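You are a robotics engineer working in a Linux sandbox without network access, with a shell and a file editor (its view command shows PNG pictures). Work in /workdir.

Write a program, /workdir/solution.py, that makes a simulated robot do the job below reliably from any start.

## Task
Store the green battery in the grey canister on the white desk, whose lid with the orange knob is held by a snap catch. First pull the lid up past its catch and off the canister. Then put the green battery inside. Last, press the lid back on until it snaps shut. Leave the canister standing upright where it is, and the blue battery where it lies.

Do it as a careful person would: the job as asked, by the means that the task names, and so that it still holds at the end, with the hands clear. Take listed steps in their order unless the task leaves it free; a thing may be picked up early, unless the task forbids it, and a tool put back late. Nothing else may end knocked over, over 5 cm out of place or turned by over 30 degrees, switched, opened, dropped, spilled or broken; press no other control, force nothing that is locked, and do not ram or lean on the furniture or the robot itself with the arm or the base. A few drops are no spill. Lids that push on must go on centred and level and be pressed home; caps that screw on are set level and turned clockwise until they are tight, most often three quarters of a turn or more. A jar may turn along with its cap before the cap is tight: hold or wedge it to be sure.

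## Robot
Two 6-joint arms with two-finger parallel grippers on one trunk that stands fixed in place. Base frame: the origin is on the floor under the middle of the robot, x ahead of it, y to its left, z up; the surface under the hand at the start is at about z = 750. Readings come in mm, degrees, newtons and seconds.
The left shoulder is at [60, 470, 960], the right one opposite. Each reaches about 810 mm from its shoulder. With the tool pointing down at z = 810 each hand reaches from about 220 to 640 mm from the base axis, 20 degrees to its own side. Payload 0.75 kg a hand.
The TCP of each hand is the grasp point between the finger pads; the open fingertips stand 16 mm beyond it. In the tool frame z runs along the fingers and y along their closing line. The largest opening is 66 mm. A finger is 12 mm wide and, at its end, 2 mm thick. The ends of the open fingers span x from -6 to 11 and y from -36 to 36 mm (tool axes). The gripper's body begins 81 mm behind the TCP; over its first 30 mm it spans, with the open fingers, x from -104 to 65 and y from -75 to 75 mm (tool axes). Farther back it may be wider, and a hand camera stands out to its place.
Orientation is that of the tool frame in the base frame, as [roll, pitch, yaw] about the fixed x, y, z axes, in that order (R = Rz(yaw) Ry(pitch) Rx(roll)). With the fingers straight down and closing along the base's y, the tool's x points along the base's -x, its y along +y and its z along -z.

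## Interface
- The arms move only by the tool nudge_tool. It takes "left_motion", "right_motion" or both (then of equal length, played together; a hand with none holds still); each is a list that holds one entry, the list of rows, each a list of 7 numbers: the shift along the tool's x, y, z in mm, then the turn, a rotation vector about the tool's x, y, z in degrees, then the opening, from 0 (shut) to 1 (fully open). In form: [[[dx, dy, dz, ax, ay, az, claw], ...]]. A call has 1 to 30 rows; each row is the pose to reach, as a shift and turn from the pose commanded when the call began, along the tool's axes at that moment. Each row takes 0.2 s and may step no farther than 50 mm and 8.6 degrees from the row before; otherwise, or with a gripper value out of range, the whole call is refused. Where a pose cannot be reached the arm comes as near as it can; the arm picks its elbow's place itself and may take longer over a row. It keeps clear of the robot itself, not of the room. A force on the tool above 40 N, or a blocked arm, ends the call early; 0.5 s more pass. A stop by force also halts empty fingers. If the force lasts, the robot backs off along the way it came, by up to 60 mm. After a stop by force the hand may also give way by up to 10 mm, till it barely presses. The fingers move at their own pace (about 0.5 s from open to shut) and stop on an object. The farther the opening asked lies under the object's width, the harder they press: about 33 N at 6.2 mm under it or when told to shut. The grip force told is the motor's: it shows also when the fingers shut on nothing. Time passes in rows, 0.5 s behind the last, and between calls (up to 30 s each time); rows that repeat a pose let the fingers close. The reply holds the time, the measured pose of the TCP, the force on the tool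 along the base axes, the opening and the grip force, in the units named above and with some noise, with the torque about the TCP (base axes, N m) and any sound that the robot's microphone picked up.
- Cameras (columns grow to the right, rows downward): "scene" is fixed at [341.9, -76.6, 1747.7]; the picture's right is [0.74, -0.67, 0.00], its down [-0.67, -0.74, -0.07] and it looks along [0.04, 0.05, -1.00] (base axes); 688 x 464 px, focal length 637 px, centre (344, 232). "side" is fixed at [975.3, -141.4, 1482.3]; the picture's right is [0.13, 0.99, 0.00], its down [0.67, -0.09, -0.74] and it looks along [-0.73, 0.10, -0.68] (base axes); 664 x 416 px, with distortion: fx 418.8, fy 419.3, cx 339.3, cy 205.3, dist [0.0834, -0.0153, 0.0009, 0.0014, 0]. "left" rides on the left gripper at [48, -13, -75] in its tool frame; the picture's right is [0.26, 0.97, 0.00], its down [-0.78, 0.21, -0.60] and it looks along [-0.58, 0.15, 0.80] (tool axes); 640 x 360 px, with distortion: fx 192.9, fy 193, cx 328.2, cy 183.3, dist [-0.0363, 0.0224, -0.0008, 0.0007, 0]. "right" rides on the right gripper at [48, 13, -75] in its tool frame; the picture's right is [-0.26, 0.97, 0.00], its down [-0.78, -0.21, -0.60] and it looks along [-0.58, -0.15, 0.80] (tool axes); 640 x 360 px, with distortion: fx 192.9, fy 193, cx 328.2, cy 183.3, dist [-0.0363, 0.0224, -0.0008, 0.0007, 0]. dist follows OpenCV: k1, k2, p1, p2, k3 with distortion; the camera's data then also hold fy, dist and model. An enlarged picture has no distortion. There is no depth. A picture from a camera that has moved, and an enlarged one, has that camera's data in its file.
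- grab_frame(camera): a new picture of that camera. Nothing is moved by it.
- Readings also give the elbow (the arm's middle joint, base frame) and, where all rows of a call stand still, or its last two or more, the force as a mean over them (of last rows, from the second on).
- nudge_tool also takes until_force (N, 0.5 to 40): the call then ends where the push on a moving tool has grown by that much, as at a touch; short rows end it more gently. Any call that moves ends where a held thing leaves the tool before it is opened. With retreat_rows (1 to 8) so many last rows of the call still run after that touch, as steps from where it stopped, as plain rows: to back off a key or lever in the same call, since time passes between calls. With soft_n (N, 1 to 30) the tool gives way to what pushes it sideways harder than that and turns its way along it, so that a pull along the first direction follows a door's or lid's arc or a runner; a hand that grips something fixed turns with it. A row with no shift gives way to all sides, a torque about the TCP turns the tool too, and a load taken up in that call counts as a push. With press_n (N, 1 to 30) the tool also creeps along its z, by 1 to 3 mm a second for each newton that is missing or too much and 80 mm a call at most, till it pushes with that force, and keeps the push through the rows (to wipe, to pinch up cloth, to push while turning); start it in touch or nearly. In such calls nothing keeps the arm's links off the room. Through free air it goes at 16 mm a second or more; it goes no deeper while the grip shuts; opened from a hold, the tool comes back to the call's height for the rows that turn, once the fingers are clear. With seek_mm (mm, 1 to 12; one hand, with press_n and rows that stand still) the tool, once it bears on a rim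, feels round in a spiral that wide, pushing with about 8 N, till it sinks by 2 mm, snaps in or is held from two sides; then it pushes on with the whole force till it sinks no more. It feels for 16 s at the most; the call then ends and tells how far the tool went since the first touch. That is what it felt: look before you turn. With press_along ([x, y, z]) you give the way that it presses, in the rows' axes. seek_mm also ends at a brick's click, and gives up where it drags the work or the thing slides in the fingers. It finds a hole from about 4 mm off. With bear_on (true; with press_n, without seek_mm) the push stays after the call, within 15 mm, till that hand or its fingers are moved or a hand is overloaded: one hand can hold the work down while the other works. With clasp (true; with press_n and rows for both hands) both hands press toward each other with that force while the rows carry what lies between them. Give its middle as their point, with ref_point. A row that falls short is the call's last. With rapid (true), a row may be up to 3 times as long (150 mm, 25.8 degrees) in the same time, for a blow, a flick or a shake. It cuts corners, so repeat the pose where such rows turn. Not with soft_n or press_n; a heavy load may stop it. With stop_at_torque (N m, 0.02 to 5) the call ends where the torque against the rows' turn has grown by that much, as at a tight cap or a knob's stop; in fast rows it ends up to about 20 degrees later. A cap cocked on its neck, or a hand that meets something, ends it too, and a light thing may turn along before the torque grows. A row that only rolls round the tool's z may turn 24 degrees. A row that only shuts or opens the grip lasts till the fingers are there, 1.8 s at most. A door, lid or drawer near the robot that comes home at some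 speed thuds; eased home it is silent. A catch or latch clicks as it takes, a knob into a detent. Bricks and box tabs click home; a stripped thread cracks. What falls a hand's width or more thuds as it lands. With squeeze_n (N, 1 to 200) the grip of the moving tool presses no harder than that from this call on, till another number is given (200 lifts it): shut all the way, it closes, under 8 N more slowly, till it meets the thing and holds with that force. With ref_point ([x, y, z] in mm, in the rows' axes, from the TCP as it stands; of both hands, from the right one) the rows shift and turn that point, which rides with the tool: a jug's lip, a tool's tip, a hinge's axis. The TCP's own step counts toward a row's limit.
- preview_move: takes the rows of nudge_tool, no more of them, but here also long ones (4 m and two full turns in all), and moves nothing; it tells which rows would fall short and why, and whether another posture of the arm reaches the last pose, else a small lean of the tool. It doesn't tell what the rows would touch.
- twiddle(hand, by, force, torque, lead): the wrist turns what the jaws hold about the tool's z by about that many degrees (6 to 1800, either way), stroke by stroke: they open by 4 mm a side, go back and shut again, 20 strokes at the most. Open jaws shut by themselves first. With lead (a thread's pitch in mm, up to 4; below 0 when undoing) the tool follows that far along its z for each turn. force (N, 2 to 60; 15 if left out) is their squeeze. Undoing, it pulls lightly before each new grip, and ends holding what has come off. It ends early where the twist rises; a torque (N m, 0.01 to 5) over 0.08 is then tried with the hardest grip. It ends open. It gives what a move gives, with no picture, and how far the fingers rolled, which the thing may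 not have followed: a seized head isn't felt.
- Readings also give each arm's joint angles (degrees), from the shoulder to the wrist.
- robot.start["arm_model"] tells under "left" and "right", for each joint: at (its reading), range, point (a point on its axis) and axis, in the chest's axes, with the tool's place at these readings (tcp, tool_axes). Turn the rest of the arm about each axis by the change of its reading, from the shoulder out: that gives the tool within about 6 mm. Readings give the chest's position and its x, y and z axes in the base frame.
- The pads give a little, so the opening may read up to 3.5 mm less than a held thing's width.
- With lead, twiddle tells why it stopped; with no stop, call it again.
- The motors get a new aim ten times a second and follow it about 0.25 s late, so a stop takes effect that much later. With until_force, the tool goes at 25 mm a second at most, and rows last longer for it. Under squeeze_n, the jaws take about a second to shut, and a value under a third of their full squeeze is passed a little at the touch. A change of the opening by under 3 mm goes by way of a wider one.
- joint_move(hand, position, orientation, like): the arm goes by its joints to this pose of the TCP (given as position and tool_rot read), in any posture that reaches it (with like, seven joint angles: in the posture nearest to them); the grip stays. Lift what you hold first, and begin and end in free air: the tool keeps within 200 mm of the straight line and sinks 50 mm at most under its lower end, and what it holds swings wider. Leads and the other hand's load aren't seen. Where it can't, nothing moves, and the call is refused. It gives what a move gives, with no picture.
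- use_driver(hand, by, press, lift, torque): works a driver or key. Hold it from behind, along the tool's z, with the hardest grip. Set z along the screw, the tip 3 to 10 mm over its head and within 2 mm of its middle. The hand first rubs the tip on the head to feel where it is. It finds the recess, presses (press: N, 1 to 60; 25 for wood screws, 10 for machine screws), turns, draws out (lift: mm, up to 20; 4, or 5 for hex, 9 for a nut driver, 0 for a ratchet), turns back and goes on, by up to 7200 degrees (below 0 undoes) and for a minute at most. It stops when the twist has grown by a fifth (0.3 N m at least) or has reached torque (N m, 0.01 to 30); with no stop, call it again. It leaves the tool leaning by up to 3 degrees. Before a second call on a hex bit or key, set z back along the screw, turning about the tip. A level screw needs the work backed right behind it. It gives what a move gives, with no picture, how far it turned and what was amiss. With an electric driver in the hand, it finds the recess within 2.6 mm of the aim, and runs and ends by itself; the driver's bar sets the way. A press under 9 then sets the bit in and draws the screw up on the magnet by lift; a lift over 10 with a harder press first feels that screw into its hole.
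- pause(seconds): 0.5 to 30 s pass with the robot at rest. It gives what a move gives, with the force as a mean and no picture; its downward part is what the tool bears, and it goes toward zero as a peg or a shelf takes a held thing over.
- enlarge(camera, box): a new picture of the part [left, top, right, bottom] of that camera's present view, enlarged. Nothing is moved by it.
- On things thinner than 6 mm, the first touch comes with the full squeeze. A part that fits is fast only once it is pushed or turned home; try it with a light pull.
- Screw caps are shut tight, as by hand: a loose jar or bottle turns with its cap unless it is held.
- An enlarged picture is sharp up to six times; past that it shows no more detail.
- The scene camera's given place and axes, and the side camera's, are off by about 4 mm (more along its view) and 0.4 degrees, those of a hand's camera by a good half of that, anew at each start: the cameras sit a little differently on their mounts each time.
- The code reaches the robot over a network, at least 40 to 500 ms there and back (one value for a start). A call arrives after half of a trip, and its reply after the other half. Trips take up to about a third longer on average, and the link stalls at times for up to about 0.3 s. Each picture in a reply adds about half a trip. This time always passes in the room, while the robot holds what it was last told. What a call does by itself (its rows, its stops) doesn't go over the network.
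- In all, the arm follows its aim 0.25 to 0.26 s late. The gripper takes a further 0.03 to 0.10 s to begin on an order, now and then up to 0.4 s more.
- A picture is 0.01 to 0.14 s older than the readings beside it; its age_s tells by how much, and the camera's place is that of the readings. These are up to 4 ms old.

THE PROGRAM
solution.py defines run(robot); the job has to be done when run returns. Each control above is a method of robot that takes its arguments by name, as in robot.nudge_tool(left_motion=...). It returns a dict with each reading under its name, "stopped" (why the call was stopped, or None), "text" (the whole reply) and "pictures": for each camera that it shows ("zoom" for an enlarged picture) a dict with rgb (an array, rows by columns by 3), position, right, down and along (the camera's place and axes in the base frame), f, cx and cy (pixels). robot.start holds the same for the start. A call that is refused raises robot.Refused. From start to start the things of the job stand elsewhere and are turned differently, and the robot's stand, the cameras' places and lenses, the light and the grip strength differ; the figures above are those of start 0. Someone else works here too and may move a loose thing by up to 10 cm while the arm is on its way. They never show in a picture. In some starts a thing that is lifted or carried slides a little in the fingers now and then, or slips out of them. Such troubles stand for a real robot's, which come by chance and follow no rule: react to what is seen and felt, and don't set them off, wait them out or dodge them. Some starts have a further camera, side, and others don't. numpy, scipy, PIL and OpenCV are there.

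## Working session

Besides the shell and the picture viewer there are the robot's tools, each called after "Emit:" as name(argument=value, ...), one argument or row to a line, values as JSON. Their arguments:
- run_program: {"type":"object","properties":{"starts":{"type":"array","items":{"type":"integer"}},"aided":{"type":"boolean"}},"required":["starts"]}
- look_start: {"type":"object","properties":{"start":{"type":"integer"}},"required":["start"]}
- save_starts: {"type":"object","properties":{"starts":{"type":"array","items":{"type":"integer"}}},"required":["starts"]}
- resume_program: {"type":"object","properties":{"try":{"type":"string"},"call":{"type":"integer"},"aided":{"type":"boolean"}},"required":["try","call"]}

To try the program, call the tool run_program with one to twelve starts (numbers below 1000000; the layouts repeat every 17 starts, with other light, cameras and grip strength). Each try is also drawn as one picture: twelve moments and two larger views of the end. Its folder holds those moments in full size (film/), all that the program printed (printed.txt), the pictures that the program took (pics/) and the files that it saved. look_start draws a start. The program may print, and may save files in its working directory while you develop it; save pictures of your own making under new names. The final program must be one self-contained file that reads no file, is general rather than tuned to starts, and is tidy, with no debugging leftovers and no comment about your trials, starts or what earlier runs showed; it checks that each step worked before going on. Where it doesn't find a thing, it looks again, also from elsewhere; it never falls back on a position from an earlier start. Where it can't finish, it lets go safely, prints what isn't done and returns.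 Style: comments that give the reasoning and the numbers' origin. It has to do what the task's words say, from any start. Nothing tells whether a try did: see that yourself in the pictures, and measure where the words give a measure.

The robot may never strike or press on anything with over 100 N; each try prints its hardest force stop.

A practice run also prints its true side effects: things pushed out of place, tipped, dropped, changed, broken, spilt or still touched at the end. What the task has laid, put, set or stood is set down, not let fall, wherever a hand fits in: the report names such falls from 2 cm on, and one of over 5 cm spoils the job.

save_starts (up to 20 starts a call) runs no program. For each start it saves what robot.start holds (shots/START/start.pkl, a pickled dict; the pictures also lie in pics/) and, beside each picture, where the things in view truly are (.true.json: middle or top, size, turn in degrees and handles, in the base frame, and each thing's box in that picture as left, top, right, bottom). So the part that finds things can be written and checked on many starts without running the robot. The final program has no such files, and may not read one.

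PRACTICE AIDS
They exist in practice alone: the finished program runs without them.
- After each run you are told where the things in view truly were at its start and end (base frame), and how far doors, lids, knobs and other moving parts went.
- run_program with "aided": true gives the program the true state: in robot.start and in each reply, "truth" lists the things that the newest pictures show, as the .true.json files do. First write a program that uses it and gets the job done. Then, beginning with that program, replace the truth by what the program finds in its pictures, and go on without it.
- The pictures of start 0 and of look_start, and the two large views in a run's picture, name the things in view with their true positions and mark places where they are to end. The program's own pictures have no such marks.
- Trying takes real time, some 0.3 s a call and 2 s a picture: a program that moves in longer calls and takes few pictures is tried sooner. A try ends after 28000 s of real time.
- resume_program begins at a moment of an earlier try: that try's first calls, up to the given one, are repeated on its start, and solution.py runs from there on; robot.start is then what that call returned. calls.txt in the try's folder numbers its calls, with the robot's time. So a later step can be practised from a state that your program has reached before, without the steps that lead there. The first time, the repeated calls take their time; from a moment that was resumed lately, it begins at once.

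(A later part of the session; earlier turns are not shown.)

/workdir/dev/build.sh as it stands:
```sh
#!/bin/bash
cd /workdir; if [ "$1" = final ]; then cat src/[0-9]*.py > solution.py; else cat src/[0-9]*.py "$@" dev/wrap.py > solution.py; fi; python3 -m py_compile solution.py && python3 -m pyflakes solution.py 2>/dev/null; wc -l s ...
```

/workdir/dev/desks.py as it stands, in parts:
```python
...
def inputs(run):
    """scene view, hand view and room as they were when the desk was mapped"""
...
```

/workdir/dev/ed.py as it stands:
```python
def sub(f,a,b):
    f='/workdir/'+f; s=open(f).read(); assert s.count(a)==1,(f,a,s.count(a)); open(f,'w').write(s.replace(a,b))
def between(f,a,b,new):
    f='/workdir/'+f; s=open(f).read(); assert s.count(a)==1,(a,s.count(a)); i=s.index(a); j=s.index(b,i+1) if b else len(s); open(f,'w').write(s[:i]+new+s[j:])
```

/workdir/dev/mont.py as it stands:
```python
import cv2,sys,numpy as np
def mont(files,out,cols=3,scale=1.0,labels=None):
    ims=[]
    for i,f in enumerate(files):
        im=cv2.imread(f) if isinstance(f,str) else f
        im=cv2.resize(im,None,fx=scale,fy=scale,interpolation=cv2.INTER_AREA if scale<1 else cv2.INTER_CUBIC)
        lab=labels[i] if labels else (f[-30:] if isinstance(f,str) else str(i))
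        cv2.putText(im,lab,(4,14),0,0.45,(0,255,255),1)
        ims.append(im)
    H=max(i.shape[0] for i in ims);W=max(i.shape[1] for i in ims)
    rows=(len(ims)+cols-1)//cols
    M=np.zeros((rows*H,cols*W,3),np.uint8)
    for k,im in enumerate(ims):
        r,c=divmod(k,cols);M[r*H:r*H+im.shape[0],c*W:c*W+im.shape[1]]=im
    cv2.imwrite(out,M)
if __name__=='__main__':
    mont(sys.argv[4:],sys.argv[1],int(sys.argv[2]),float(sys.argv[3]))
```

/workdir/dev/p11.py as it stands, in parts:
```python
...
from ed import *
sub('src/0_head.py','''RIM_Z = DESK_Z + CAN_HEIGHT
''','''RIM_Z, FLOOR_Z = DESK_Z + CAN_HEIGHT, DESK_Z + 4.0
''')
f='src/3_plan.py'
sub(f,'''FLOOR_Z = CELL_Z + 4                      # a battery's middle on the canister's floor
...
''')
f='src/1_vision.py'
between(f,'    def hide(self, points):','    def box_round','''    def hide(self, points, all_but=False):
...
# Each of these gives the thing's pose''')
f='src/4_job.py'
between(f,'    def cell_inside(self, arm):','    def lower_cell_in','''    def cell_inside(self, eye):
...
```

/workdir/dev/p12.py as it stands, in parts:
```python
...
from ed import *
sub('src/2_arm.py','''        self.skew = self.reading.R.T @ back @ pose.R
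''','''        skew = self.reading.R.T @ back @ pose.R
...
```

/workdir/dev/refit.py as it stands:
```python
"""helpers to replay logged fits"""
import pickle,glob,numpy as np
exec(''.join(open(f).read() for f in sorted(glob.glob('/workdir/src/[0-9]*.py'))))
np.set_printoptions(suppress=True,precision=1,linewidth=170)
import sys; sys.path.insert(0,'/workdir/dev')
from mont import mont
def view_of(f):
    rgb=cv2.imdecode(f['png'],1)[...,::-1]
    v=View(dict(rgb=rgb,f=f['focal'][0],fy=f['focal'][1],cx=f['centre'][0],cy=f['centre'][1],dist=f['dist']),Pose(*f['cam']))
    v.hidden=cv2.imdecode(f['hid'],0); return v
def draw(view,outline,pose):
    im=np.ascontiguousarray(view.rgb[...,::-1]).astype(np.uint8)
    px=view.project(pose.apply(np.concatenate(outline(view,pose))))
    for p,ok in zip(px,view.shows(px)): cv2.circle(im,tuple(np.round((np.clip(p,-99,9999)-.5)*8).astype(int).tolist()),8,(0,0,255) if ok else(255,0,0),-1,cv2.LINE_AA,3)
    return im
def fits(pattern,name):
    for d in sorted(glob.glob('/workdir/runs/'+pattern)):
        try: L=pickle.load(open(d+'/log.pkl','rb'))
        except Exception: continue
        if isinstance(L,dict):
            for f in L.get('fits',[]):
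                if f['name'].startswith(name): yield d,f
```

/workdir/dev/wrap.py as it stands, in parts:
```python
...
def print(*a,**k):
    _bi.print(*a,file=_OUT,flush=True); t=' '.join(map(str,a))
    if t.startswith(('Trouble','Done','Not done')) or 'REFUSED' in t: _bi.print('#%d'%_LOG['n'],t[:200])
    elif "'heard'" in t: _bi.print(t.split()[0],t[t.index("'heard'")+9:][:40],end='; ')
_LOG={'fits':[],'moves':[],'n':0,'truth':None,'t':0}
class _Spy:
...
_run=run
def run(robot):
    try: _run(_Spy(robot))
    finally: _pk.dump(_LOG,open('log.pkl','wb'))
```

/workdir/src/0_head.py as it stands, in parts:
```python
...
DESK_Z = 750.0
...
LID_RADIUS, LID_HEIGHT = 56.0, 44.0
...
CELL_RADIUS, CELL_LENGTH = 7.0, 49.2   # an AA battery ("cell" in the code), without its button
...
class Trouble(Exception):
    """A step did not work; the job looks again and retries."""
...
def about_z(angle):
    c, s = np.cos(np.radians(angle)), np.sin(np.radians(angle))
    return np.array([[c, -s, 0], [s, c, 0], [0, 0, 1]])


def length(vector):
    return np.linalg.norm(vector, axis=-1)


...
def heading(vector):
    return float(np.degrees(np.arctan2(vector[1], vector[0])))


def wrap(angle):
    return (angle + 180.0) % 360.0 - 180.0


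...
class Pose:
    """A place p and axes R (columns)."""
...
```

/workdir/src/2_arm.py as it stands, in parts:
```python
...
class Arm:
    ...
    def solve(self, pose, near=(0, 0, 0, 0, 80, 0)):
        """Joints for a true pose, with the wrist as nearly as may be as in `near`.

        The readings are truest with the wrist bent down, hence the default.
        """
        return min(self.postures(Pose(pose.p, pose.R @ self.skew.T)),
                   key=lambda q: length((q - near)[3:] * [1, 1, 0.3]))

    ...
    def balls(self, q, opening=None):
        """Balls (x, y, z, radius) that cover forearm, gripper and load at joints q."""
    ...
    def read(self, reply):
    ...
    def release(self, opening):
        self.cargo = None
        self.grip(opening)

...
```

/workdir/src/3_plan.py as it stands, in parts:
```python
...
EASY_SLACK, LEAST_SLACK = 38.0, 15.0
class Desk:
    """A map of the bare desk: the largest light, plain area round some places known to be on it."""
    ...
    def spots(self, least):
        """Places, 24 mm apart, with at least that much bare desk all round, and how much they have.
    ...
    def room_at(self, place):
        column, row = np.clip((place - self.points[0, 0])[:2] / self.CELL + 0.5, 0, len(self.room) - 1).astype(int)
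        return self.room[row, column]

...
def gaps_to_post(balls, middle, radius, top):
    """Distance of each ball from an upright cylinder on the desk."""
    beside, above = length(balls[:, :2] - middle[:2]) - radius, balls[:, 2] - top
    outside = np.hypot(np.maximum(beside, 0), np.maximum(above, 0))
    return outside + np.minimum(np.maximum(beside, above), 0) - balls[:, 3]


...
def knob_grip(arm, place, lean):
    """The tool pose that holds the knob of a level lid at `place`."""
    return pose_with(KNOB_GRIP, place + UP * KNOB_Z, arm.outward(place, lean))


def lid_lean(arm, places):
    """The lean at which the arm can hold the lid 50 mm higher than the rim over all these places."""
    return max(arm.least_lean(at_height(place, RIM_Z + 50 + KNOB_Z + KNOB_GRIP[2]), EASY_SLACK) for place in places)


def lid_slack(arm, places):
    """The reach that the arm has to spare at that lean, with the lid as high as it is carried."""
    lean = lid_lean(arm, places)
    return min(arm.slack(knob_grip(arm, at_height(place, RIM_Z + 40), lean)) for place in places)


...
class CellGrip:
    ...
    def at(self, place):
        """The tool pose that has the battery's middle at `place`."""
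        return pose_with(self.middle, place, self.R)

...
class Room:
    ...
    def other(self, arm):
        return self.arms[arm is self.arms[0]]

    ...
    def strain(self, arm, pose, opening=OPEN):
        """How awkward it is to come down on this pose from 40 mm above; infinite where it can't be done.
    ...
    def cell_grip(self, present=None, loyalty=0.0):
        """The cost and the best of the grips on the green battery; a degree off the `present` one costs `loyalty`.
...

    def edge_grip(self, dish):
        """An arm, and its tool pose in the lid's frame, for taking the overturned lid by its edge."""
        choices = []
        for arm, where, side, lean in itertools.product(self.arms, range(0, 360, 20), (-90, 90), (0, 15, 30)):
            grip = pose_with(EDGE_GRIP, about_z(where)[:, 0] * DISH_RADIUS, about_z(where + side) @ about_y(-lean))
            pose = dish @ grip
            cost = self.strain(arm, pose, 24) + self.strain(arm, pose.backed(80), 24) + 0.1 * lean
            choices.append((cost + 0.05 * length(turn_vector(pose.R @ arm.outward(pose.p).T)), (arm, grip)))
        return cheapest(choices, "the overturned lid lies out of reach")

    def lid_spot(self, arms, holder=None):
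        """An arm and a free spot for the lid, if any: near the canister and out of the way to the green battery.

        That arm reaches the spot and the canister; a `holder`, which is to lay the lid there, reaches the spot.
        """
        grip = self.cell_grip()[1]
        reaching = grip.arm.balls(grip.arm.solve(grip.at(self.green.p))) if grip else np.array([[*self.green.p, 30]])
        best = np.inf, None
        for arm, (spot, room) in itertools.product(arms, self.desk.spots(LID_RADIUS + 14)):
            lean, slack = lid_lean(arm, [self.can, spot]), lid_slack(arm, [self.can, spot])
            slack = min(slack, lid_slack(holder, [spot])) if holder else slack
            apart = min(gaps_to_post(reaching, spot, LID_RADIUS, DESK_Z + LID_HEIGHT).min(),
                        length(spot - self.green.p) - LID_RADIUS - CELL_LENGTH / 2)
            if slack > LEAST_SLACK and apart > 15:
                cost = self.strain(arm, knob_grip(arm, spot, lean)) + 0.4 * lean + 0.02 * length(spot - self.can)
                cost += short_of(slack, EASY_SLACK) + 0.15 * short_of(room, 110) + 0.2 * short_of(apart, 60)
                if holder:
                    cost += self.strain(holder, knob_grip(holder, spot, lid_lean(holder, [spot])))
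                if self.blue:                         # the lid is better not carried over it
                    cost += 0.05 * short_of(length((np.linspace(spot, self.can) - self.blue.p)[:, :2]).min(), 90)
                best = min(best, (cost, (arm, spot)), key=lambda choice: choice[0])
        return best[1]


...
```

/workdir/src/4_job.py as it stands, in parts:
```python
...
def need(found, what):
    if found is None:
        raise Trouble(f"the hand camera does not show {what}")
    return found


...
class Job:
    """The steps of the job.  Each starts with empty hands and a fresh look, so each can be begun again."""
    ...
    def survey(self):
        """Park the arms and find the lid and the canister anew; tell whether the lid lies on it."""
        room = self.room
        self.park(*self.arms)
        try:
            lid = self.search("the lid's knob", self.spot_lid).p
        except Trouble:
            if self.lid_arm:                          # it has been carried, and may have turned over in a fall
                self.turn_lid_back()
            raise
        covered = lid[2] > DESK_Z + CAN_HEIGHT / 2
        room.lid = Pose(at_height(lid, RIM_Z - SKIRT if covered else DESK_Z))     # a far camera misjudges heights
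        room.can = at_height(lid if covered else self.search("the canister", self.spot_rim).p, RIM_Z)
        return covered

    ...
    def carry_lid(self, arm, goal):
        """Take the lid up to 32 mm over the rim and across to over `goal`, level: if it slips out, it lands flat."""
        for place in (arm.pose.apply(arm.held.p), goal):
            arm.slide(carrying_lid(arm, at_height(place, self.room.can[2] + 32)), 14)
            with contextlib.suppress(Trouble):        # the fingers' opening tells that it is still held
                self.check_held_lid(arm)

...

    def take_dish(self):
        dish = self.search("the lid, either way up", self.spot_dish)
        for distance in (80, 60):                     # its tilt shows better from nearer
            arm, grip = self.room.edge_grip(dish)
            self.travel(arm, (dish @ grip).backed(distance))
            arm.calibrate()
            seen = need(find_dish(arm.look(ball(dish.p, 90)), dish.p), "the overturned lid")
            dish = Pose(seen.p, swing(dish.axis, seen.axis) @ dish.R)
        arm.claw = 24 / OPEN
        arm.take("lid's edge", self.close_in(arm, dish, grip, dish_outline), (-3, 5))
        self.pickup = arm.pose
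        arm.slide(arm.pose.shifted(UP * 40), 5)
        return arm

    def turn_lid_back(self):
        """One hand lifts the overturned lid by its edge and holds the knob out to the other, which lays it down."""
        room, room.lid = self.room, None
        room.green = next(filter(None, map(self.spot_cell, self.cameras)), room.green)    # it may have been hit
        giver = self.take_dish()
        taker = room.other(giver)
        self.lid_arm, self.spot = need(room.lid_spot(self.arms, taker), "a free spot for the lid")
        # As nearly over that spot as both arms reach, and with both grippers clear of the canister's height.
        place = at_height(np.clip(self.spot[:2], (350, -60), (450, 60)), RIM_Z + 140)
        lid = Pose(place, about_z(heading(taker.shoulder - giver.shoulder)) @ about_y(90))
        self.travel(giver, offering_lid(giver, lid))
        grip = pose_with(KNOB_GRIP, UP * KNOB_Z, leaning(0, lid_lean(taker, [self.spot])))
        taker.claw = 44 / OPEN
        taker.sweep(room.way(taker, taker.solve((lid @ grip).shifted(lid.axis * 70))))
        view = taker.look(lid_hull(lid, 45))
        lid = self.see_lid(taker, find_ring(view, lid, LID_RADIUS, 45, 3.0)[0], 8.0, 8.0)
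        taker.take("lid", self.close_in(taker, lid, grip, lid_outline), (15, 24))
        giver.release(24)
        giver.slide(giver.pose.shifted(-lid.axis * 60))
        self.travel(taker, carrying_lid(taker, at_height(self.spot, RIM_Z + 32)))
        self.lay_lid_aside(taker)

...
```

Emit:
run_program(
  starts=[800003,800004,800006,800008],
  aided=true,
)

```text
start 800003: the program ran to its end; ended at 559 s after 332 calls; force stops 0; side effects: none; picture: runs/049_start800003/film.png
truly, at the start (base frame, mm): canister middle [433.0, -61.0, 817.0], turned -67.0 degrees; aa battery middle [592.0, -66.0, 757.0], turned -172.0 degrees; lid middle [433.0, -61.0, 893.0], turned -67.0 degrees; aa battery middle [259.0, -290.0, 757.0], turned -45.0 degrees
truly, at the end (base frame, mm): canister middle [433.0, -63.0, 817.0], turned -67.0 degrees; aa battery middle [592.0, -66.0, 757.0], turned -172.0 degrees; aa battery middle [259.0, -290.0, 757.0], turned -45.0 degrees
truly, parts that move: ctrl key slides from 0 (shut) to 2 (open) mm: -0 at the start, -0 to -0 on the way, -0 at the end; shift key slides from 0 (shut) to 2 (open) mm: -0 at the start, -0 to -0 on the way, -0 at the end; caps key slides from 0 (shut) to 2 (open) mm: -0 at the start, -0 to -0 on the way, -0 at the end; tab key slides from 0 (shut) to 2 (open) mm: -0 at the start, -0 to -0 on the way, -0 at the end; alt key slides from 0 (shut) to 2 (open) mm: -0 at the start, -0 to -0 on the way, -0 at the end
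#22 'pop'}; #34 'thud'}; #35 Trouble: test drop at 82.
#74 Trouble: the hand camera does not show a free spot for the lid.
#116 Trouble: the hand camera does not show a free spot for the lid.
#159 Trouble: the hand camera does not show a free spot for the lid.
#200 Trouble: the hand camera does not show a free spot for the lid.
#241 Trouble: the hand camera does not show a free spot for the lid.
#284 Trouble: the hand camera does not show a free spot for the lid.
#326 Trouble: the hand camera does not show a free spot for the lid.
#332 Not done: the lid is not off the canister; the green battery is not in the canister; the lid is not snapped back on.

start 800004: the program ran to its end; ended at 178 s after 113 calls; force stops 0; side effects: none; picture: runs/049_start800004/film.png
truly, at the start (base frame, mm): canister middle [294.0, -88.0, 817.0], turned 63.0 degrees; aa battery middle [521.0, 36.0, 757.0], turned -81.0 degrees; lid middle [294.0, -88.0, 893.0], turned 63.0 degrees; aa battery middle [231.0, -192.0, 757.0], turned -45.0 degrees
truly, at the end (base frame, mm): canister middle [293.0, -86.0, 817.0], turned 63.0 degrees; aa battery middle [521.0, 36.0, 757.0], turned -81.0 degrees; aa battery middle [231.0, -192.0, 757.0], turned -45.0 degrees
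#22 'pop'}; #34 'thud'}; #35 Trouble: test drop at 77.
#107 Trouble: no camera shows the lid's knob.
#113 Done: the green battery is in the canister and the lid has snapped shut.

start 800006: the program ran to its end; ended at 186 s after 114 calls; force stops 0; side effects: none; picture: runs/049_start800006/film.png
truly, at the start (base frame, mm): canister middle [236.0, 65.0, 817.0], turned -177.0 degrees; aa battery middle [308.0, 289.0, 757.0], turned 76.0 degrees; jewellery tree middle [466.0, 663.0, 873.0], turned -24.0 degrees
truly, at the end (base frame, mm): canister middle [234.0, 65.0, 817.0], turned -176.0 degrees; aa battery middle [308.0, 289.0, 757.0], turned 76.0 degrees
truly, parts that move: ctrl key slides from 0 (shut) to 2 (open) mm: -0 at the start, -0 to -0 on the way, -0 at the end; caps key slides from 0 (shut) to 2 (open) mm: -0 at the start, -0 to -0 on the way, -0 at the end; esc key slides from 0 (shut) to 2 (open) mm: -0 at the start, -0 to -0 on the way, -0 at the end; tab key slides from 0 (shut) to 2 (open) mm: -0 at the start, -0 to -0 on the way, -0 at the end; shift key slides from 0 (shut) to 2 (open) mm: -0 at the start, -0 to -0 on the way, -0 at the end; one key slides from 0 (shut) to 2 (open) mm: -0 at the start, -0 to -0 on the way, -0 at the end; letter q key slides from 0 (shut) to 2 (open) mm: -0 at the start, -0 to -0 on the way, -0 at the end; letter a key slides from 0 (shut) to 2 (open) mm: -0 at the start, -0 to -0 on the way, -0 at the end
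#22 'pop'}; #34 'thud'}; #35 Trouble: test drop at 75.
#107 Trouble: no camera shows the lid's knob.
#114 Done: the green battery is in the canister and the lid has snapped shut.

start 800008: the program ran to its end; ended at 165 s after 106 calls; force stops 0; side effects: none; picture: runs/049_start800008/film.png
truly, at the start (base frame, mm): canister middle [327.0, -132.0, 817.0], turned 21.0 degrees; aa battery middle [531.0, -57.0, 757.0], turned -14.0 degrees; lid middle [327.0, -132.0, 893.0], turned 21.0 degrees; aa battery middle [353.0, -313.0, 757.0], turned -45.0 degrees
truly, at the end (base frame, mm): canister middle [326.0, -131.0, 817.0], turned 20.0 degrees; aa battery middle [557.0, -19.0, 757.0], turned -19.0 degrees; aa battery middle [353.0, -313.0, 757.0], turned -45.0 degrees
#22 'pop'}; #32 'thud'}; #33 Trouble: test drop at 83.
#100 Trouble: no camera shows the lid's knob.
#106 Done: the green battery is in the canister and the lid has snapped shut.
```

```bash
cd /workdir; for r in 800004 800008; do awk '{n=substr($1,2)+0; if (n>=58) print}' runs/049_start$r/trace.txt | grep -v "fit dish\|fit rim\|fingers" | sed -E 's/(share [0-9.]*).*/\1/' | cut -c1-170; echo; done; f=""; for r in 800004 800006 800008; do f="$f $(ls runs/049_start$r/film/*.png | tail -4 | tr '\n' ' ')"; done; python3 dev/mont.py /tmp/m.png 4 0.5 $f
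```

```text
#58 t76 >> turn_lid_back
#59 t76 >> take_dish
#68 t97 >> close_in right
#72 settle True rounds 1 [-0.8 -1.3 -0.8] -> [1.1 0.7 0.1] [ 0.2 -0.1  0.2] q [ 15.  19. 121.  49.  35. -42.]
#73 grip right (0,) -> 0.4
#74 t106 << lid_spot left [607.7 176.9 750. ] 28
#80 t125 fit lid p [ 426.8   44.4 1000.6] d [ -0.2 -15.6   1.6] axis [ 2.8 57.   5.2] share 0.96
#80 t125 >> close_in left
#82 t128 fit lid p [ 432.9   41.9 1009.1] d [ 6.1 -2.5  8.5] axis [ 3.1 57.   4.9] share 0.91
#84 settle True rounds 1 [ 0.3  2.  -0.3] -> [ 0.7  0.5 -0.2] [ 0.2 -0.1  0.1] q [-29.  20.  89. -62.  58. -87.]
#85 grip left (0,) -> 20.0
#86 grip right (24,) -> 23.7
#92 t152 fit lid p [606.9 176.2 916.7] d [-1.8 -0.7 -1.2] axis [ 1.5  0.8 57.3] share 0.80
#94 t154 fit lid p [607.6 177.9 908.6] d [-0.  0. -0.] axis [ 0.6 -0.3 57.3] share 0.77
#97 settle True rounds 1 [1.1 1.4 1.9] -> [0.4 0.1 0.7] [-0.1 -0.1  0.1] q [-29.  46.  72.   3.  33.  -3.]
#105 touch [ 0.4 -2.6  1.7] F [ 1.4 -1.2 -0.5] lag,Fz [(-1.1, 4.9), (1.3, 5.7), (3.7, 7.0), (5.8, 8.6), (6.8, 9.3)]
#106 grip left (44,) -> 43.7
#106 t167 << set_down [608.9 174.  751.9]
#107 t168 >> free_hands
#108 t171 >> take_lid_off
#111 t177 fit lid p [557.3 137.8 865.4] d [ 1.1  0.5 -8.3] axis [ 2.6  5.9 56.9] share 0.44
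#111 t177 fit lid p [606.8 186.5 757.2] d [-3.5 -3.2  7.2] axis [ 0.6  0.2 57.3] share 0.92
#113 t177 >> store_cell
#113 t177 >> put_lid_on

#65 t92 >> close_in left
#68 settle True rounds 0 [0.5 1.1 0.8] -> [0.5 1.1 0.8] [ 0.1 -0.2 -0.1] q [-33.  57.  56. -26.  51.  -7.]
#69 grip left (0,) -> 1.5
#70 t100 << lid_spot right [386.8  48.  750. ] 26
#74 t113 fit lid p [ 388.4   50.2 1015.5] d [-0.4  2.2 10.5] axis [ -1.2 -57.2  -2.9] share 0.96
#74 t113 >> close_in right
#76 t116 fit lid p [ 387.3   51.2 1016.5] d [-1.1  1.   1. ] axis [ -1.3 -57.2  -2.7] share 0.82
#77 settle True rounds 0 [ 0.1 -1.   0.5] -> [ 0.1 -1.   0.5] [-0.  -0.3  0.2] q [42. 21. 94. 82. 42. 78.]
#78 grip right (0,) -> 19.5
#79 grip left (24,) -> 24.5
#85 t139 fit lid p [385.4  46.4 913.9] d [-0.5  0.  -2.9] axis [-0.8  3.  57.2] share 0.87
#87 t140 fit lid p [386.8  48.  913.2] d [-0. -0.  0.] axis [-0.1  0.5 57.3] share 0.88
#90 settle True rounds 1 [1.8 0.6 2.3] -> [ 0.7 -0.3 -0.6] [ 0.1 -0.1  0.1] q [57. 45. 74.  5. 34. -5.]
#98 touch [-0.1  0.8 -2.1] F [-4.8 -6.3 -1.6] lag,Fz [(0.7, 4.2), (-0.1, 4.5), (-1.1, 5.3), (1.6, 6.2), (3.3, 6.7)]
#99 grip right (44,) -> 43.5
#99 t154 << set_down [387.   48.9 748.1]
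#100 t156 >> free_hands
#101 t158 >> take_lid_off
#104 t164 fit lid p [377.   22.2 882. ] d [-8.3  1.8  8.3] axis [15.9 -6.6 54.6] share 0.38
#104 t164 fit lid p [378.6  55.5 762.5] d [ 0.8 -3.9 12.5] axis [ 0.1 -0.3 57.3] share 0.95
#106 t164 >> store_cell
#106 t164 >> put_lid_on
```

View /tmp/m.png

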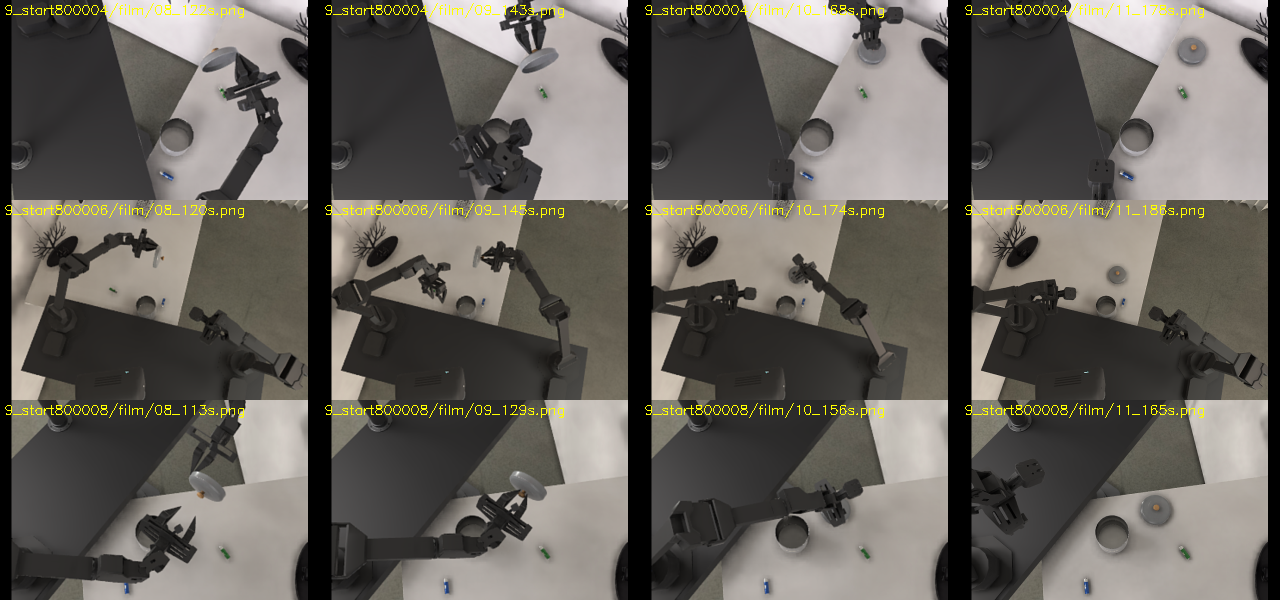

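```bash
cd /workdir; cat > dev/t36.py <<'EOF'
exec(open('dev/desks.py').read())
from multiprocessing import Pool
def one(run):
    v,h,room=inputs(run); room.desk=Desk(v,h,[room.can,room.green.p]); room.lid=None
    out=''
    for relaxed in (0,1,2):
        if relaxed: room.cell_grip=lambda *a:(0,None)
        if relaxed==2: room.green=Pose([900,0,757])
        for holder in room.arms:
            r=room.lid_spot(room.arms,holder)
            out+=' %-22s'%(r and '%s %d %d l%d r%d'%(r[0].side[0],*r[1][:2],lid_lean(holder,[r[1]]),room.desk.room_at(r[1])))
        out+='|'
    return '%2d'%(int(run.split('start')[1])%17)+out
runs={int(r.split('start')[1])%17:r for r in sorted(glob.glob('runs/04[67]*'))}
print('\n'.join(sorted(Pool(4).map(one,runs.values()))))
EOF
OMP_NUM_THREADS=1 python3 dev/t36.py
```

```text
 0 l 594 132 l30 r112     r 402 -275 l0 r108    | l 594 132 l30 r112     r 402 -275 l0 r108    | l 594 132 l30 r112     r 402 -275 l0 r108    |
 1 None                   r 379 -255 l0 r110    | r 475 -63 l42 r76      r 379 -255 l0 r110    | r 475 -63 l42 r76      r 379 -255 l0 r110    |
 2 l 550 159 l16 r104     r 406 -176 l0 r126    | l 550 159 l16 r104     r 430 -152 l0 r121    | l 550 159 l16 r104     r 430 -152 l0 r121    |
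 3 l 426 171 l0 r116      l 426 99 l42 r96      | l 426 171 l0 r116      l 426 99 l42 r96      | l 426 171 l0 r116      l 426 99 l42 r96      |
 4 None                   r 485 -243 l0 r110    | l 461 92 l8 r77        r 485 -243 l0 r110    | l 461 92 l8 r77        r 485 -243 l0 r110    |
 5 l 614 137 l34 r132     r 518 -246 l0 r121    | r 398 41 l8 r82        r 518 -246 l0 r121    | r 398 41 l8 r82        r 518 -246 l0 r121    |
 6 l 341 -32 l16 r70      r 605 -104 l38 r128   | l 341 -32 l16 r70      r 605 -104 l38 r128   | l 605 255 l18 r75      r 605 -104 l38 r128   |
 7 l 541 86 l26 r116      r 493 -273 l0 r111    | l 541 86 l26 r116      r 469 -225 l0 r109    | l 541 86 l26 r116      r 469 -225 l0 r109    |
 8 l 518 147 l12 r87      r 422 -236 l0 r116    | l 518 123 l14 r88      r 422 -236 l0 r116    | l 518 99 l18 r85       r 422 -236 l0 r116    |
 9 r 496 -41 l42 r84      r 424 -185 l0 r116    | l 592 246 l16 r78      r 424 -185 l0 r116    | l 448 102 l4 r70       r 424 -185 l0 r116    |
10 r 464 -79 l42 r104     r 392 -223 l0 r113    | r 464 -79 l42 r104     r 392 -223 l0 r113    | r 464 -79 l42 r104     r 392 -223 l0 r113    |
11 l 475 122 l6 r79       l 523 50 l42 r84      | l 475 122 l6 r79       r 379 -141 l0 r70     | l 475 122 l6 r79       r 403 -141 l0 r78     |
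12 l 599 189 l24 r118     r 503 -170 l4 r128    | l 527 165 l10 r87      r 503 -146 l8 r123    | l 503 141 l8 r85       r 503 -146 l8 r123    |
13 l 581 111 l30 r110     r 485 -296 l0 r112    | l 581 111 l30 r110     r 485 -224 l0 r114    | l 581 111 l30 r110     r 485 -224 l0 r114    |
14 l 454 132 l0 r110      r 454 -251 l0 r112    | l 454 132 l0 r110      r 430 -203 l0 r115    | l 454 132 l0 r110      r 430 -203 l0 r115    |
15 None                   r 421 -272 l0 r116    | l 445 87 l6 r72        r 421 -272 l0 r116    | l 445 87 l6 r72        r 421 -272 l0 r116    |
16 l 558 52 l36 r105      r 534 -331 l0 r157    | l 558 52 l36 r105      r 510 -259 l0 r119    | l 558 52 l36 r105      r 510 -259 l0 r119    |
```

```bash
cd /workdir; cat > /tmp/e.py <<'EOF'
import sys; sys.path.insert(0,'dev')
from ed import *
H,V,A,P,J=['src/'+f for f in ('0_head.py','1_vision.py','2_arm.py','3_plan.py','4_job.py')]
between(P,'    def lid_spot(','                cost = self.strain(arm, knob_grip(arm, spot, lean))','''    def lid_spot(self, arms, holder=None):
        """An arm and a free spot for the lid, if any: near the canister and out of the way to the green battery.

        That arm reaches both.  A `holder` that is to lay the lid there must reach
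        the spot too; that leaves so few that one in the way has to do.
        """
        grip = self.cell_grip()[1]
        reaching = grip.arm.balls(grip.arm.solve(grip.at(self.green.p))) if grip else np.array([[*self.green.p, 30]])
        best = np.inf, None
        for arm, (spot, room) in itertools.product(arms, self.desk.spots(LID_RADIUS + 14)):
            lean, slack = lid_lean(arm, [self.can, spot]), lid_slack(arm, [self.can, spot])
            slack = min(slack, lid_slack(holder, [spot])) if holder else slack
            beside = length(spot - self.green.p) - LID_RADIUS - CELL_LENGTH / 2
            apart = min(beside, gaps_to_post(reaching, spot, LID_RADIUS, DESK_Z + LID_HEIGHT).min())
            if slack > LEAST_SLACK and (beside if holder else apart) > 15:
''')
sub(P,'''    def edge_grip(self, dish):
        """An arm, and its tool pose''','''    def edge_grip(self, arms, dish):
        """An arm, and its tool pose''')
sub(P,'itertools.product(self.arms, range(0, 360, 20)','itertools.product(arms, range(0, 360, 20)')
sub(J,'def take_dish(self):','def take_dish(self, arms):')
sub(J,'self.room.edge_grip(dish)','self.room.edge_grip(arms, dish)')
sub(J,'''        giver = self.take_dish()
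        taker = room.other(giver)
        self.lid_arm, self.spot = need(room.lid_spot(self.arms, taker), "a free spot for the lid")
''','''        spots = {taker: room.lid_spot(self.arms, taker) for taker in self.arms}
        giver = self.take_dish([room.other(taker) for taker in self.arms if spots[taker]])
        taker = room.other(giver)
        self.lid_arm, self.spot = spots[taker]
''')
sub(J,'''            if self.lid_arm:                          # it has been carried, and may have turned over in a fall
                self.turn_lid_back()
            raise
''','''            if not self.lid_arm:
                raise
            self.turn_lid_back()                      # a lid that slips out half over the rim lands on its knob
            return self.survey()
''')
EOF
python3 /tmp/e.py
cat > dev/x_tumble.py <<'EOF'


_check=Job.check_canister
_n=[0]
def _check2(s,arm):
    _check(s,arm); _n[0]+=1
    rng=np.random.default_rng(int(s.robot.start['pictures']['scene']['rgb'].sum()))
    if _n[0]==rng.integers(1,3):
        way=about_z(heading(s.spot-s.room.can)+rng.uniform(-20,20))[:,0]; off=rng.uniform(25,108)
        s.carry_lid(arm,s.room.can+way*off)
        arm.release(40); s.robot.pause(seconds=1)
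        raise Trouble('test drop %d at %.0f'%(_n[0],off))
Job.check_canister=_check2
_back=Job.turn_lid_back
def _back2(s):
    _back(s); _bi.print('#%d turned back'%_LOG['n'],end='; ')
Job.turn_lid_back=_back2
EOF
dev/build.sh dev/x_tumble.py; python3 -c "print([(s,s%17) for s in range(810000,810017)])"
```

```text
1747 solution.py
[(810000, 1), (810001, 2), (810002, 3), (810003, 4), (810004, 5), (810005, 6), (810006, 7), (810007, 8), (810008, 9), (810009, 10), (810010, 11), (810011, 12), (810012, 13), (810013, 14), (810014, 15), (810015, 16), (810016, 0)]
```

Emit:
run_program(
  starts=[810000,810001,810002,810003,810004,810005,810006,810007,810016],
  aided=true,
)

```text
start 810000: the program crashed; ended at 33 s after 29 calls; force stops 0; side effects: canister/cap is still touched; picture: runs/050_start810000/film.png
truly, at the start (base frame, mm): canister middle [294.0, -88.0, 817.0], turned 63.0 degrees; aa battery middle [521.0, 36.0, 757.0], turned -81.0 degrees; lid middle [294.0, -88.0, 893.0], turned 63.0 degrees; aa battery middle [231.0, -192.0, 757.0], turned -45.0 degrees
truly, at the end (base frame, mm): canister middle [294.0, -89.0, 817.0], turned 63.0 degrees; aa battery middle [521.0, 36.0, 757.0], turned -81.0 degrees; lid middle [336.0, -114.0, 935.0], turned 57.0 degrees; aa battery middle [231.0, -192.0, 757.0], turned -45.0 degrees
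#22 'pop'}; Traceback (most recent call last):
  File "<frozen runpy>", line 203, in _run_module_as_main
  File "<frozen runpy>", line 88, in _run_code
  File "solution.py", line 1746, in run
    try: _run(_Spy(robot))
         ~~~~^^^^^^^^^^^^^
  File "solution.py", line 1642, in run
    if not attempt(step, 8):
           ~~~~~~~^^^^^^^^^
  File "solution.py", line 1634, in attempt
    step()
    ~~~~^^
  File "solution.py", line 1725, in w
    r=fn(s,*a,**k)
  File "solution.py", line 1357, in take_lid_off
    self.pull_lid(self.lid_arm)
    ~~~~~~~~~~~~~^^^^^^^^^^^^^^
  File "solution.py", line 1343, in pull_lid
    self.check_canister(arm)
    ~~~~~~~~~~~~~~~~~~~^^^^^
  File "solution.py", line 1652, in _check2
    _check(s,arm); _n[0]+=1
                   ^^^^^^^^
TypeError: can only concatenate str (not "int") to str

start 810001: the program crashed; ended at 35 s after 29 calls; force stops 0; side effects: canister/cap is still touched; picture: runs/050_start810001/film.png
truly, at the start (base frame, mm): canister middle [296.0, -7.0, 817.0], turned -35.0 degrees; aa battery middle [587.0, -41.0, 757.0], turned 15.0 degrees; lid middle [296.0, -7.0, 893.0], turned -35.0 degrees; aa battery middle [246.0, -207.0, 757.0], turned -45.0 degrees
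truly, at the end (base frame, mm): canister middle [295.0, -8.0, 817.0], turned -35.0 degrees; aa battery middle [587.0, -41.0, 757.0], turned 15.0 degrees; lid middle [341.0, -32.0, 937.0], turned -40.0 degrees; aa battery middle [246.0, -207.0, 757.0], turned -45.0 degrees
#22 'pop'}; Traceback (most recent call last):
  File "<frozen runpy>", line 203, in _run_module_as_main
  File "<frozen runpy>", line 88, in _run_code
  File "solution.py", line 1746, in run
    try: _run(_Spy(robot))
         ~~~~^^^^^^^^^^^^^
  File "solution.py", line 1642, in run
    if not attempt(step, 8):
           ~~~~~~~^^^^^^^^^
  File "solution.py", line 1634, in attempt
    step()
    ~~~~^^
  File "solution.py", line 1725, in w
    r=fn(s,*a,**k)
  File "solution.py", line 1357, in take_lid_off
    self.pull_lid(self.lid_arm)
    ~~~~~~~~~~~~~^^^^^^^^^^^^^^
  File "solution.py", line 1343, in pull_lid
    self.check_canister(arm)
    ~~~~~~~~~~~~~~~~~~~^^^^^
  File "solution.py", line 1652, in _check2
    _check(s,arm); _n[0]+=1
                   ^^^^^^^^
TypeError: can only concatenate str (not "int") to str

start 810002: the program crashed; ended at 33 s after 26 calls; force stops 0; side effects: canister/cap is still touched; picture: runs/050_start810002/film.png
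truly, at the start (base frame, mm): canister middle [236.0, 65.0, 817.0], turned -177.0 degrees; aa battery middle [308.0, 289.0, 757.0], turned 76.0 degrees; lid middle [236.0, 65.0, 893.0], turned -177.0 degrees
truly, at the end (base frame, mm): canister middle [235.0, 66.0, 817.0], turned -177.0 degrees; aa battery middle [308.0, 289.0, 757.0], turned 76.0 degrees; lid middle [280.0, 86.0, 935.0], turned -170.0 degrees; aa battery middle [305.0, -12.0, 757.0], turned 0.0 degrees
#21 'pop'}; Traceback (most recent call last):
  File "<frozen runpy>", line 203, in _run_module_as_main
  File "<frozen runpy>", line 88, in _run_code
  File "solution.py", line 1746, in run
    try: _run(_Spy(robot))
         ~~~~^^^^^^^^^^^^^
  File "solution.py", line 1642, in run
    if not attempt(step, 8):
           ~~~~~~~^^^^^^^^^
  File "solution.py", line 1634, in attempt
    step()
    ~~~~^^
  File "solution.py", line 1725, in w
    r=fn(s,*a,**k)
  File "solution.py", line 1357, in take_lid_off
    self.pull_lid(self.lid_arm)
    ~~~~~~~~~~~~~^^^^^^^^^^^^^^
  File "solution.py", line 1343, in pull_lid
    self.check_canister(arm)
    ~~~~~~~~~~~~~~~~~~~^^^^^
  File "solution.py", line 1652, in _check2
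    _check(s,arm); _n[0]+=1
                   ^^^^^^^^
TypeError: can only concatenate str (not "int") to str

start 810003: the program crashed; ended at 30 s after 25 calls; force stops 0; side effects: canister/cap is still touched; picture: runs/050_start810003/film.png
truly, at the start (base frame, mm): canister middle [383.0, -63.0, 817.0], turned 46.0 degrees; aa battery middle [562.0, 39.0, 757.0], turned -162.0 degrees; lid middle [383.0, -63.0, 893.0], turned 46.0 degrees; aa battery middle [337.0, -165.0, 757.0], turned -45.0 degrees
truly, at the end (base frame, mm): canister middle [383.0, -63.0, 817.0], turned 47.0 degrees; aa battery middle [562.0, 39.0, 757.0], turned -162.0 degrees; lid middle [421.0, -97.0, 935.0], turned 40.0 degrees; aa battery middle [337.0, -165.0, 757.0], turned -45.0 degrees
#20 'pop'}; Traceback (most recent call last):
  File "<frozen runpy>", line 203, in _run_module_as_main
  File "<frozen runpy>", line 88, in _run_code
  File "solution.py", line 1746, in run
    try: _run(_Spy(robot))
         ~~~~^^^^^^^^^^^^^
  File "solution.py", line 1642, in run
    if not attempt(step, 8):
           ~~~~~~~^^^^^^^^^
  File "solution.py", line 1634, in attempt
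    step()
    ~~~~^^
  File "solution.py", line 1725, in w
    r=fn(s,*a,**k)
  File "solution.py", line 1357, in take_lid_off
    self.pull_lid(self.lid_arm)
    ~~~~~~~~~~~~~^^^^^^^^^^^^^^
  File "solution.py", line 1343, in pull_lid
    self.check_canister(arm)
    ~~~~~~~~~~~~~~~~~~~^^^^^
  File "solution.py", line 1652, in _check2
    _check(s,arm); _n[0]+=1
                   ^^^^^^^^
TypeError: can only concatenate str (not "int") to str

start 810004: the program crashed; ended at 33 s after 26 calls; force stops 0; side effects: canister/cap is still touched; picture: runs/050_start810004/film.png
truly, at the start (base frame, mm): canister middle [327.0, -132.0, 817.0], turned 21.0 degrees; aa battery middle [531.0, -57.0, 757.0], turned -14.0 degrees; lid middle [327.0, -132.0, 893.0], turned 21.0 degrees; aa battery middle [353.0, -313.0, 757.0], turned -45.0 degrees
truly, at the end (base frame, mm): canister middle [326.0, -134.0, 817.0], turned 21.0 degrees; aa battery middle [531.0, -57.0, 757.0], turned -14.0 degrees; lid middle [366.0, -165.0, 934.0], turned 16.0 degrees; aa battery middle [353.0, -313.0, 757.0], turned -45.0 degrees
#19 'pop'}; Traceback (most recent call last):
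  File "<frozen runpy>", line 203, in _run_module_as_main
  File "<frozen runpy>", line 88, in _run_code
  File "solution.py", line 1746, in run
    try: _run(_Spy(robot))
         ~~~~^^^^^^^^^^^^^
  File "solution.py", line 1642, in run
    if not attempt(step, 8):
           ~~~~~~~^^^^^^^^^
  File "solution.py", line 1634, in attempt
    step()
    ~~~~^^
  File "solution.py", line 1725, in w
    r=fn(s,*a,**k)
  File "solution.py", line 1357, in take_lid_off
    self.pull_lid(self.lid_arm)
    ~~~~~~~~~~~~~^^^^^^^^^^^^^^
  File "solution.py", line 1343, in pull_lid
    self.check_canister(arm)
    ~~~~~~~~~~~~~~~~~~~^^^^^
  File "solution.py", line 1652, in _check2
    _check(s,arm); _n[0]+=1
                   ^^^^^^^^
TypeError: can only concatenate str (not "int") to str

start 810005: the program crashed; ended at 41 s after 28 calls; force stops 0; side effects: canister/cap is still touched; picture: runs/050_start810005/film.png
truly, at the start (base frame, mm): canister middle [469.0, 57.0, 817.0], turned -174.0 degrees; aa battery middle [582.0, 136.0, 757.0], turned 133.0 degrees; lid middle [469.0, 57.0, 893.0], turned -174.0 degrees; aa battery middle [337.0, -166.0, 757.0], turned -45.0 degrees
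truly, at the end (base frame, mm): canister middle [466.0, 57.0, 817.0], turned -174.0 degrees; aa battery middle [582.0, 136.0, 757.0], turned 133.0 degrees; lid middle [489.0, 6.0, 928.0], turned -179.0 degrees; aa battery middle [337.0, -166.0, 757.0], turned -45.0 degrees; jewellery tree middle [834.0, 104.0, 873.0], turned -69.0 degrees
#21 'pop'}; Traceback (most recent call last):
  File "<frozen runpy>", line 203, in _run_module_as_main
  File "<frozen runpy>", line 88, in _run_code
  File "solution.py", line 1746, in run
    try: _run(_Spy(robot))
         ~~~~^^^^^^^^^^^^^
  File "solution.py", line 1642, in run
    if not attempt(step, 8):
           ~~~~~~~^^^^^^^^^
  File "solution.py", line 1634, in attempt
    step()
    ~~~~^^
  File "solution.py", line 1725, in w
    r=fn(s,*a,**k)
  File "solution.py", line 1357, in take_lid_off
    self.pull_lid(self.lid_arm)
    ~~~~~~~~~~~~~^^^^^^^^^^^^^^
  File "solution.py", line 1343, in pull_lid
    self.check_canister(arm)
    ~~~~~~~~~~~~~~~~~~~^^^^^
  File "solution.py", line 1652, in _check2
    _check(s,arm); _n[0]+=1
                   ^^^^^^^^
TypeError: can only concatenate str (not "int") to str

start 810006: the program crashed; ended at 32 s after 25 calls; force stops 0; side effects: canister/cap is still touched; picture: runs/050_start810006/film.png
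truly, at the start (base frame, mm): canister middle [352.0, -74.0, 817.0], turned -139.0 degrees; aa battery middle [521.0, -68.0, 757.0], turned 31.0 degrees; lid middle [352.0, -74.0, 893.0], turned -139.0 degrees; aa battery middle [358.0, -318.0, 757.0], turned -45.0 degrees
truly, at the end (base frame, mm): canister middle [352.0, -74.0, 817.0], turned -138.0 degrees; aa battery middle [521.0, -68.0, 757.0], turned 31.0 degrees; lid middle [393.0, -103.0, 935.0], turned -144.0 degrees; aa battery middle [358.0, -318.0, 757.0], turned -45.0 degrees
#20 'pop'}; Traceback (most recent call last):
  File "<frozen runpy>", line 203, in _run_module_as_main
  File "<frozen runpy>", line 88, in _run_code
  File "solution.py", line 1746, in run
    try: _run(_Spy(robot))
         ~~~~^^^^^^^^^^^^^
  File "solution.py", line 1642, in run
    if not attempt(step, 8):
           ~~~~~~~^^^^^^^^^
  File "solution.py", line 1634, in attempt
    step()
    ~~~~^^
  File "solution.py", line 1725, in w
    r=fn(s,*a,**k)
  File "solution.py", line 1357, in take_lid_off
    self.pull_lid(self.lid_arm)
    ~~~~~~~~~~~~~^^^^^^^^^^^^^^
  File "solution.py", line 1343, in pull_lid
    self.check_canister(arm)
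    ~~~~~~~~~~~~~~~~~~~^^^^^
  File "solution.py", line 1652, in _check2
    _check(s,arm); _n[0]+=1
                   ^^^^^^^^
TypeError: can only concatenate str (not "int") to str

start 810007: the program crashed; ended at 32 s after 25 calls; force stops 0; side effects: canister/cap is still touched; picture: runs/050_start810007/film.png
truly, at the start (base frame, mm): canister middle [294.0, -86.0, 817.0], turned -98.0 degrees; aa battery middle [488.0, -18.0, 757.0], turned -169.0 degrees; lid middle [294.0, -86.0, 893.0], turned -98.0 degrees; aa battery middle [267.0, -235.0, 757.0], turned -45.0 degrees
truly, at the end (base frame, mm): canister middle [294.0, -88.0, 817.0], turned -98.0 degrees; aa battery middle [488.0, -18.0, 757.0], turned -169.0 degrees; lid middle [337.0, -115.0, 935.0], turned -104.0 degrees; aa battery middle [267.0, -235.0, 757.0], turned -45.0 degrees
#20 'pop'}; Traceback (most recent call last):
  File "<frozen runpy>", line 203, in _run_module_as_main
  File "<frozen runpy>", line 88, in _run_code
  File "solution.py", line 1746, in run
    try: _run(_Spy(robot))
         ~~~~^^^^^^^^^^^^^
  File "solution.py", line 1642, in run
    if not attempt(step, 8):
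           ~~~~~~~^^^^^^^^^
  File "solution.py", line 1634, in attempt
    step()
    ~~~~^^
  File "solution.py", line 1725, in w
    r=fn(s,*a,**k)
  File "solution.py", line 1357, in take_lid_off
    self.pull_lid(self.lid_arm)
    ~~~~~~~~~~~~~^^^^^^^^^^^^^^
  File "solution.py", line 1343, in pull_lid
    self.check_canister(arm)
    ~~~~~~~~~~~~~~~~~~~^^^^^
  File "solution.py", line 1652, in _check2
    _check(s,arm); _n[0]+=1
                   ^^^^^^^^
TypeError: can only concatenate str (not "int") to str

start 810016: the program crashed; ended at 33 s after 28 calls; force stops 0; side effects: canister/cap is still touched; picture: runs/050_start810016/film.png
truly, at the start (base frame, mm): canister middle [433.0, -61.0, 817.0], turned -67.0 degrees; aa battery middle [592.0, -66.0, 757.0], turned -172.0 degrees; lid middle [433.0, -61.0, 893.0], turned -67.0 degrees; aa battery middle [259.0, -290.0, 757.0], turned -45.0 degrees
truly, at the end (base frame, mm): canister middle [434.0, -62.0, 817.0], turned -67.0 degrees; aa battery middle [592.0, -66.0, 757.0], turned -172.0 degrees; lid middle [467.0, -101.0, 936.0], turned -73.0 degrees; aa battery middle [259.0, -290.0, 757.0], turned -45.0 degrees; jewellery tree middle [798.0, 69.0, 873.0], turned -69.0 degrees
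#21 'pop'}; Traceback (most recent call last):
  File "<frozen runpy>", line 203, in _run_module_as_main
  File "<frozen runpy>", line 88, in _run_code
  File "solution.py", line 1746, in run
    try: _run(_Spy(robot))
         ~~~~^^^^^^^^^^^^^
  File "solution.py", line 1642, in run
    if not attempt(step, 8):
           ~~~~~~~^^^^^^^^^
  File "solution.py", line 1634, in attempt
    step()
    ~~~~^^
  File "solution.py", line 1725, in w
    r=fn(s,*a,**k)
  File "solution.py", line 1357, in take_lid_off
    self.pull_lid(self.lid_arm)
    ~~~~~~~~~~~~~^^^^^^^^^^^^^^
  File "solution.py", line 1343, in pull_lid
    self.check_canister(arm)
    ~~~~~~~~~~~~~~~~~~~^^^^^
  File "solution.py", line 1652, in _check2
    _check(s,arm); _n[0]+=1
                   ^^^^^^^^
TypeError: can only concatenate str (not "int") to str
```

```bash
cd /workdir; sed -i 's/_n\[0\]/_checks[0]/g; s/^_n=/_checks=/' dev/x_tumble.py; python3 - <<'EOF'
import sys; sys.path.insert(0,'dev')
from ed import *
sub('dev/wrap.py','''    try: _run(_Spy(robot))
''','''    try: _run(_Spy(robot))
    except Exception:
        import traceback; _bi.print('CRASH',traceback.format_exc()[-260:])
''')
EOF
dev/build.sh dev/x_tumble.py
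```

```text
1749 solution.py
```

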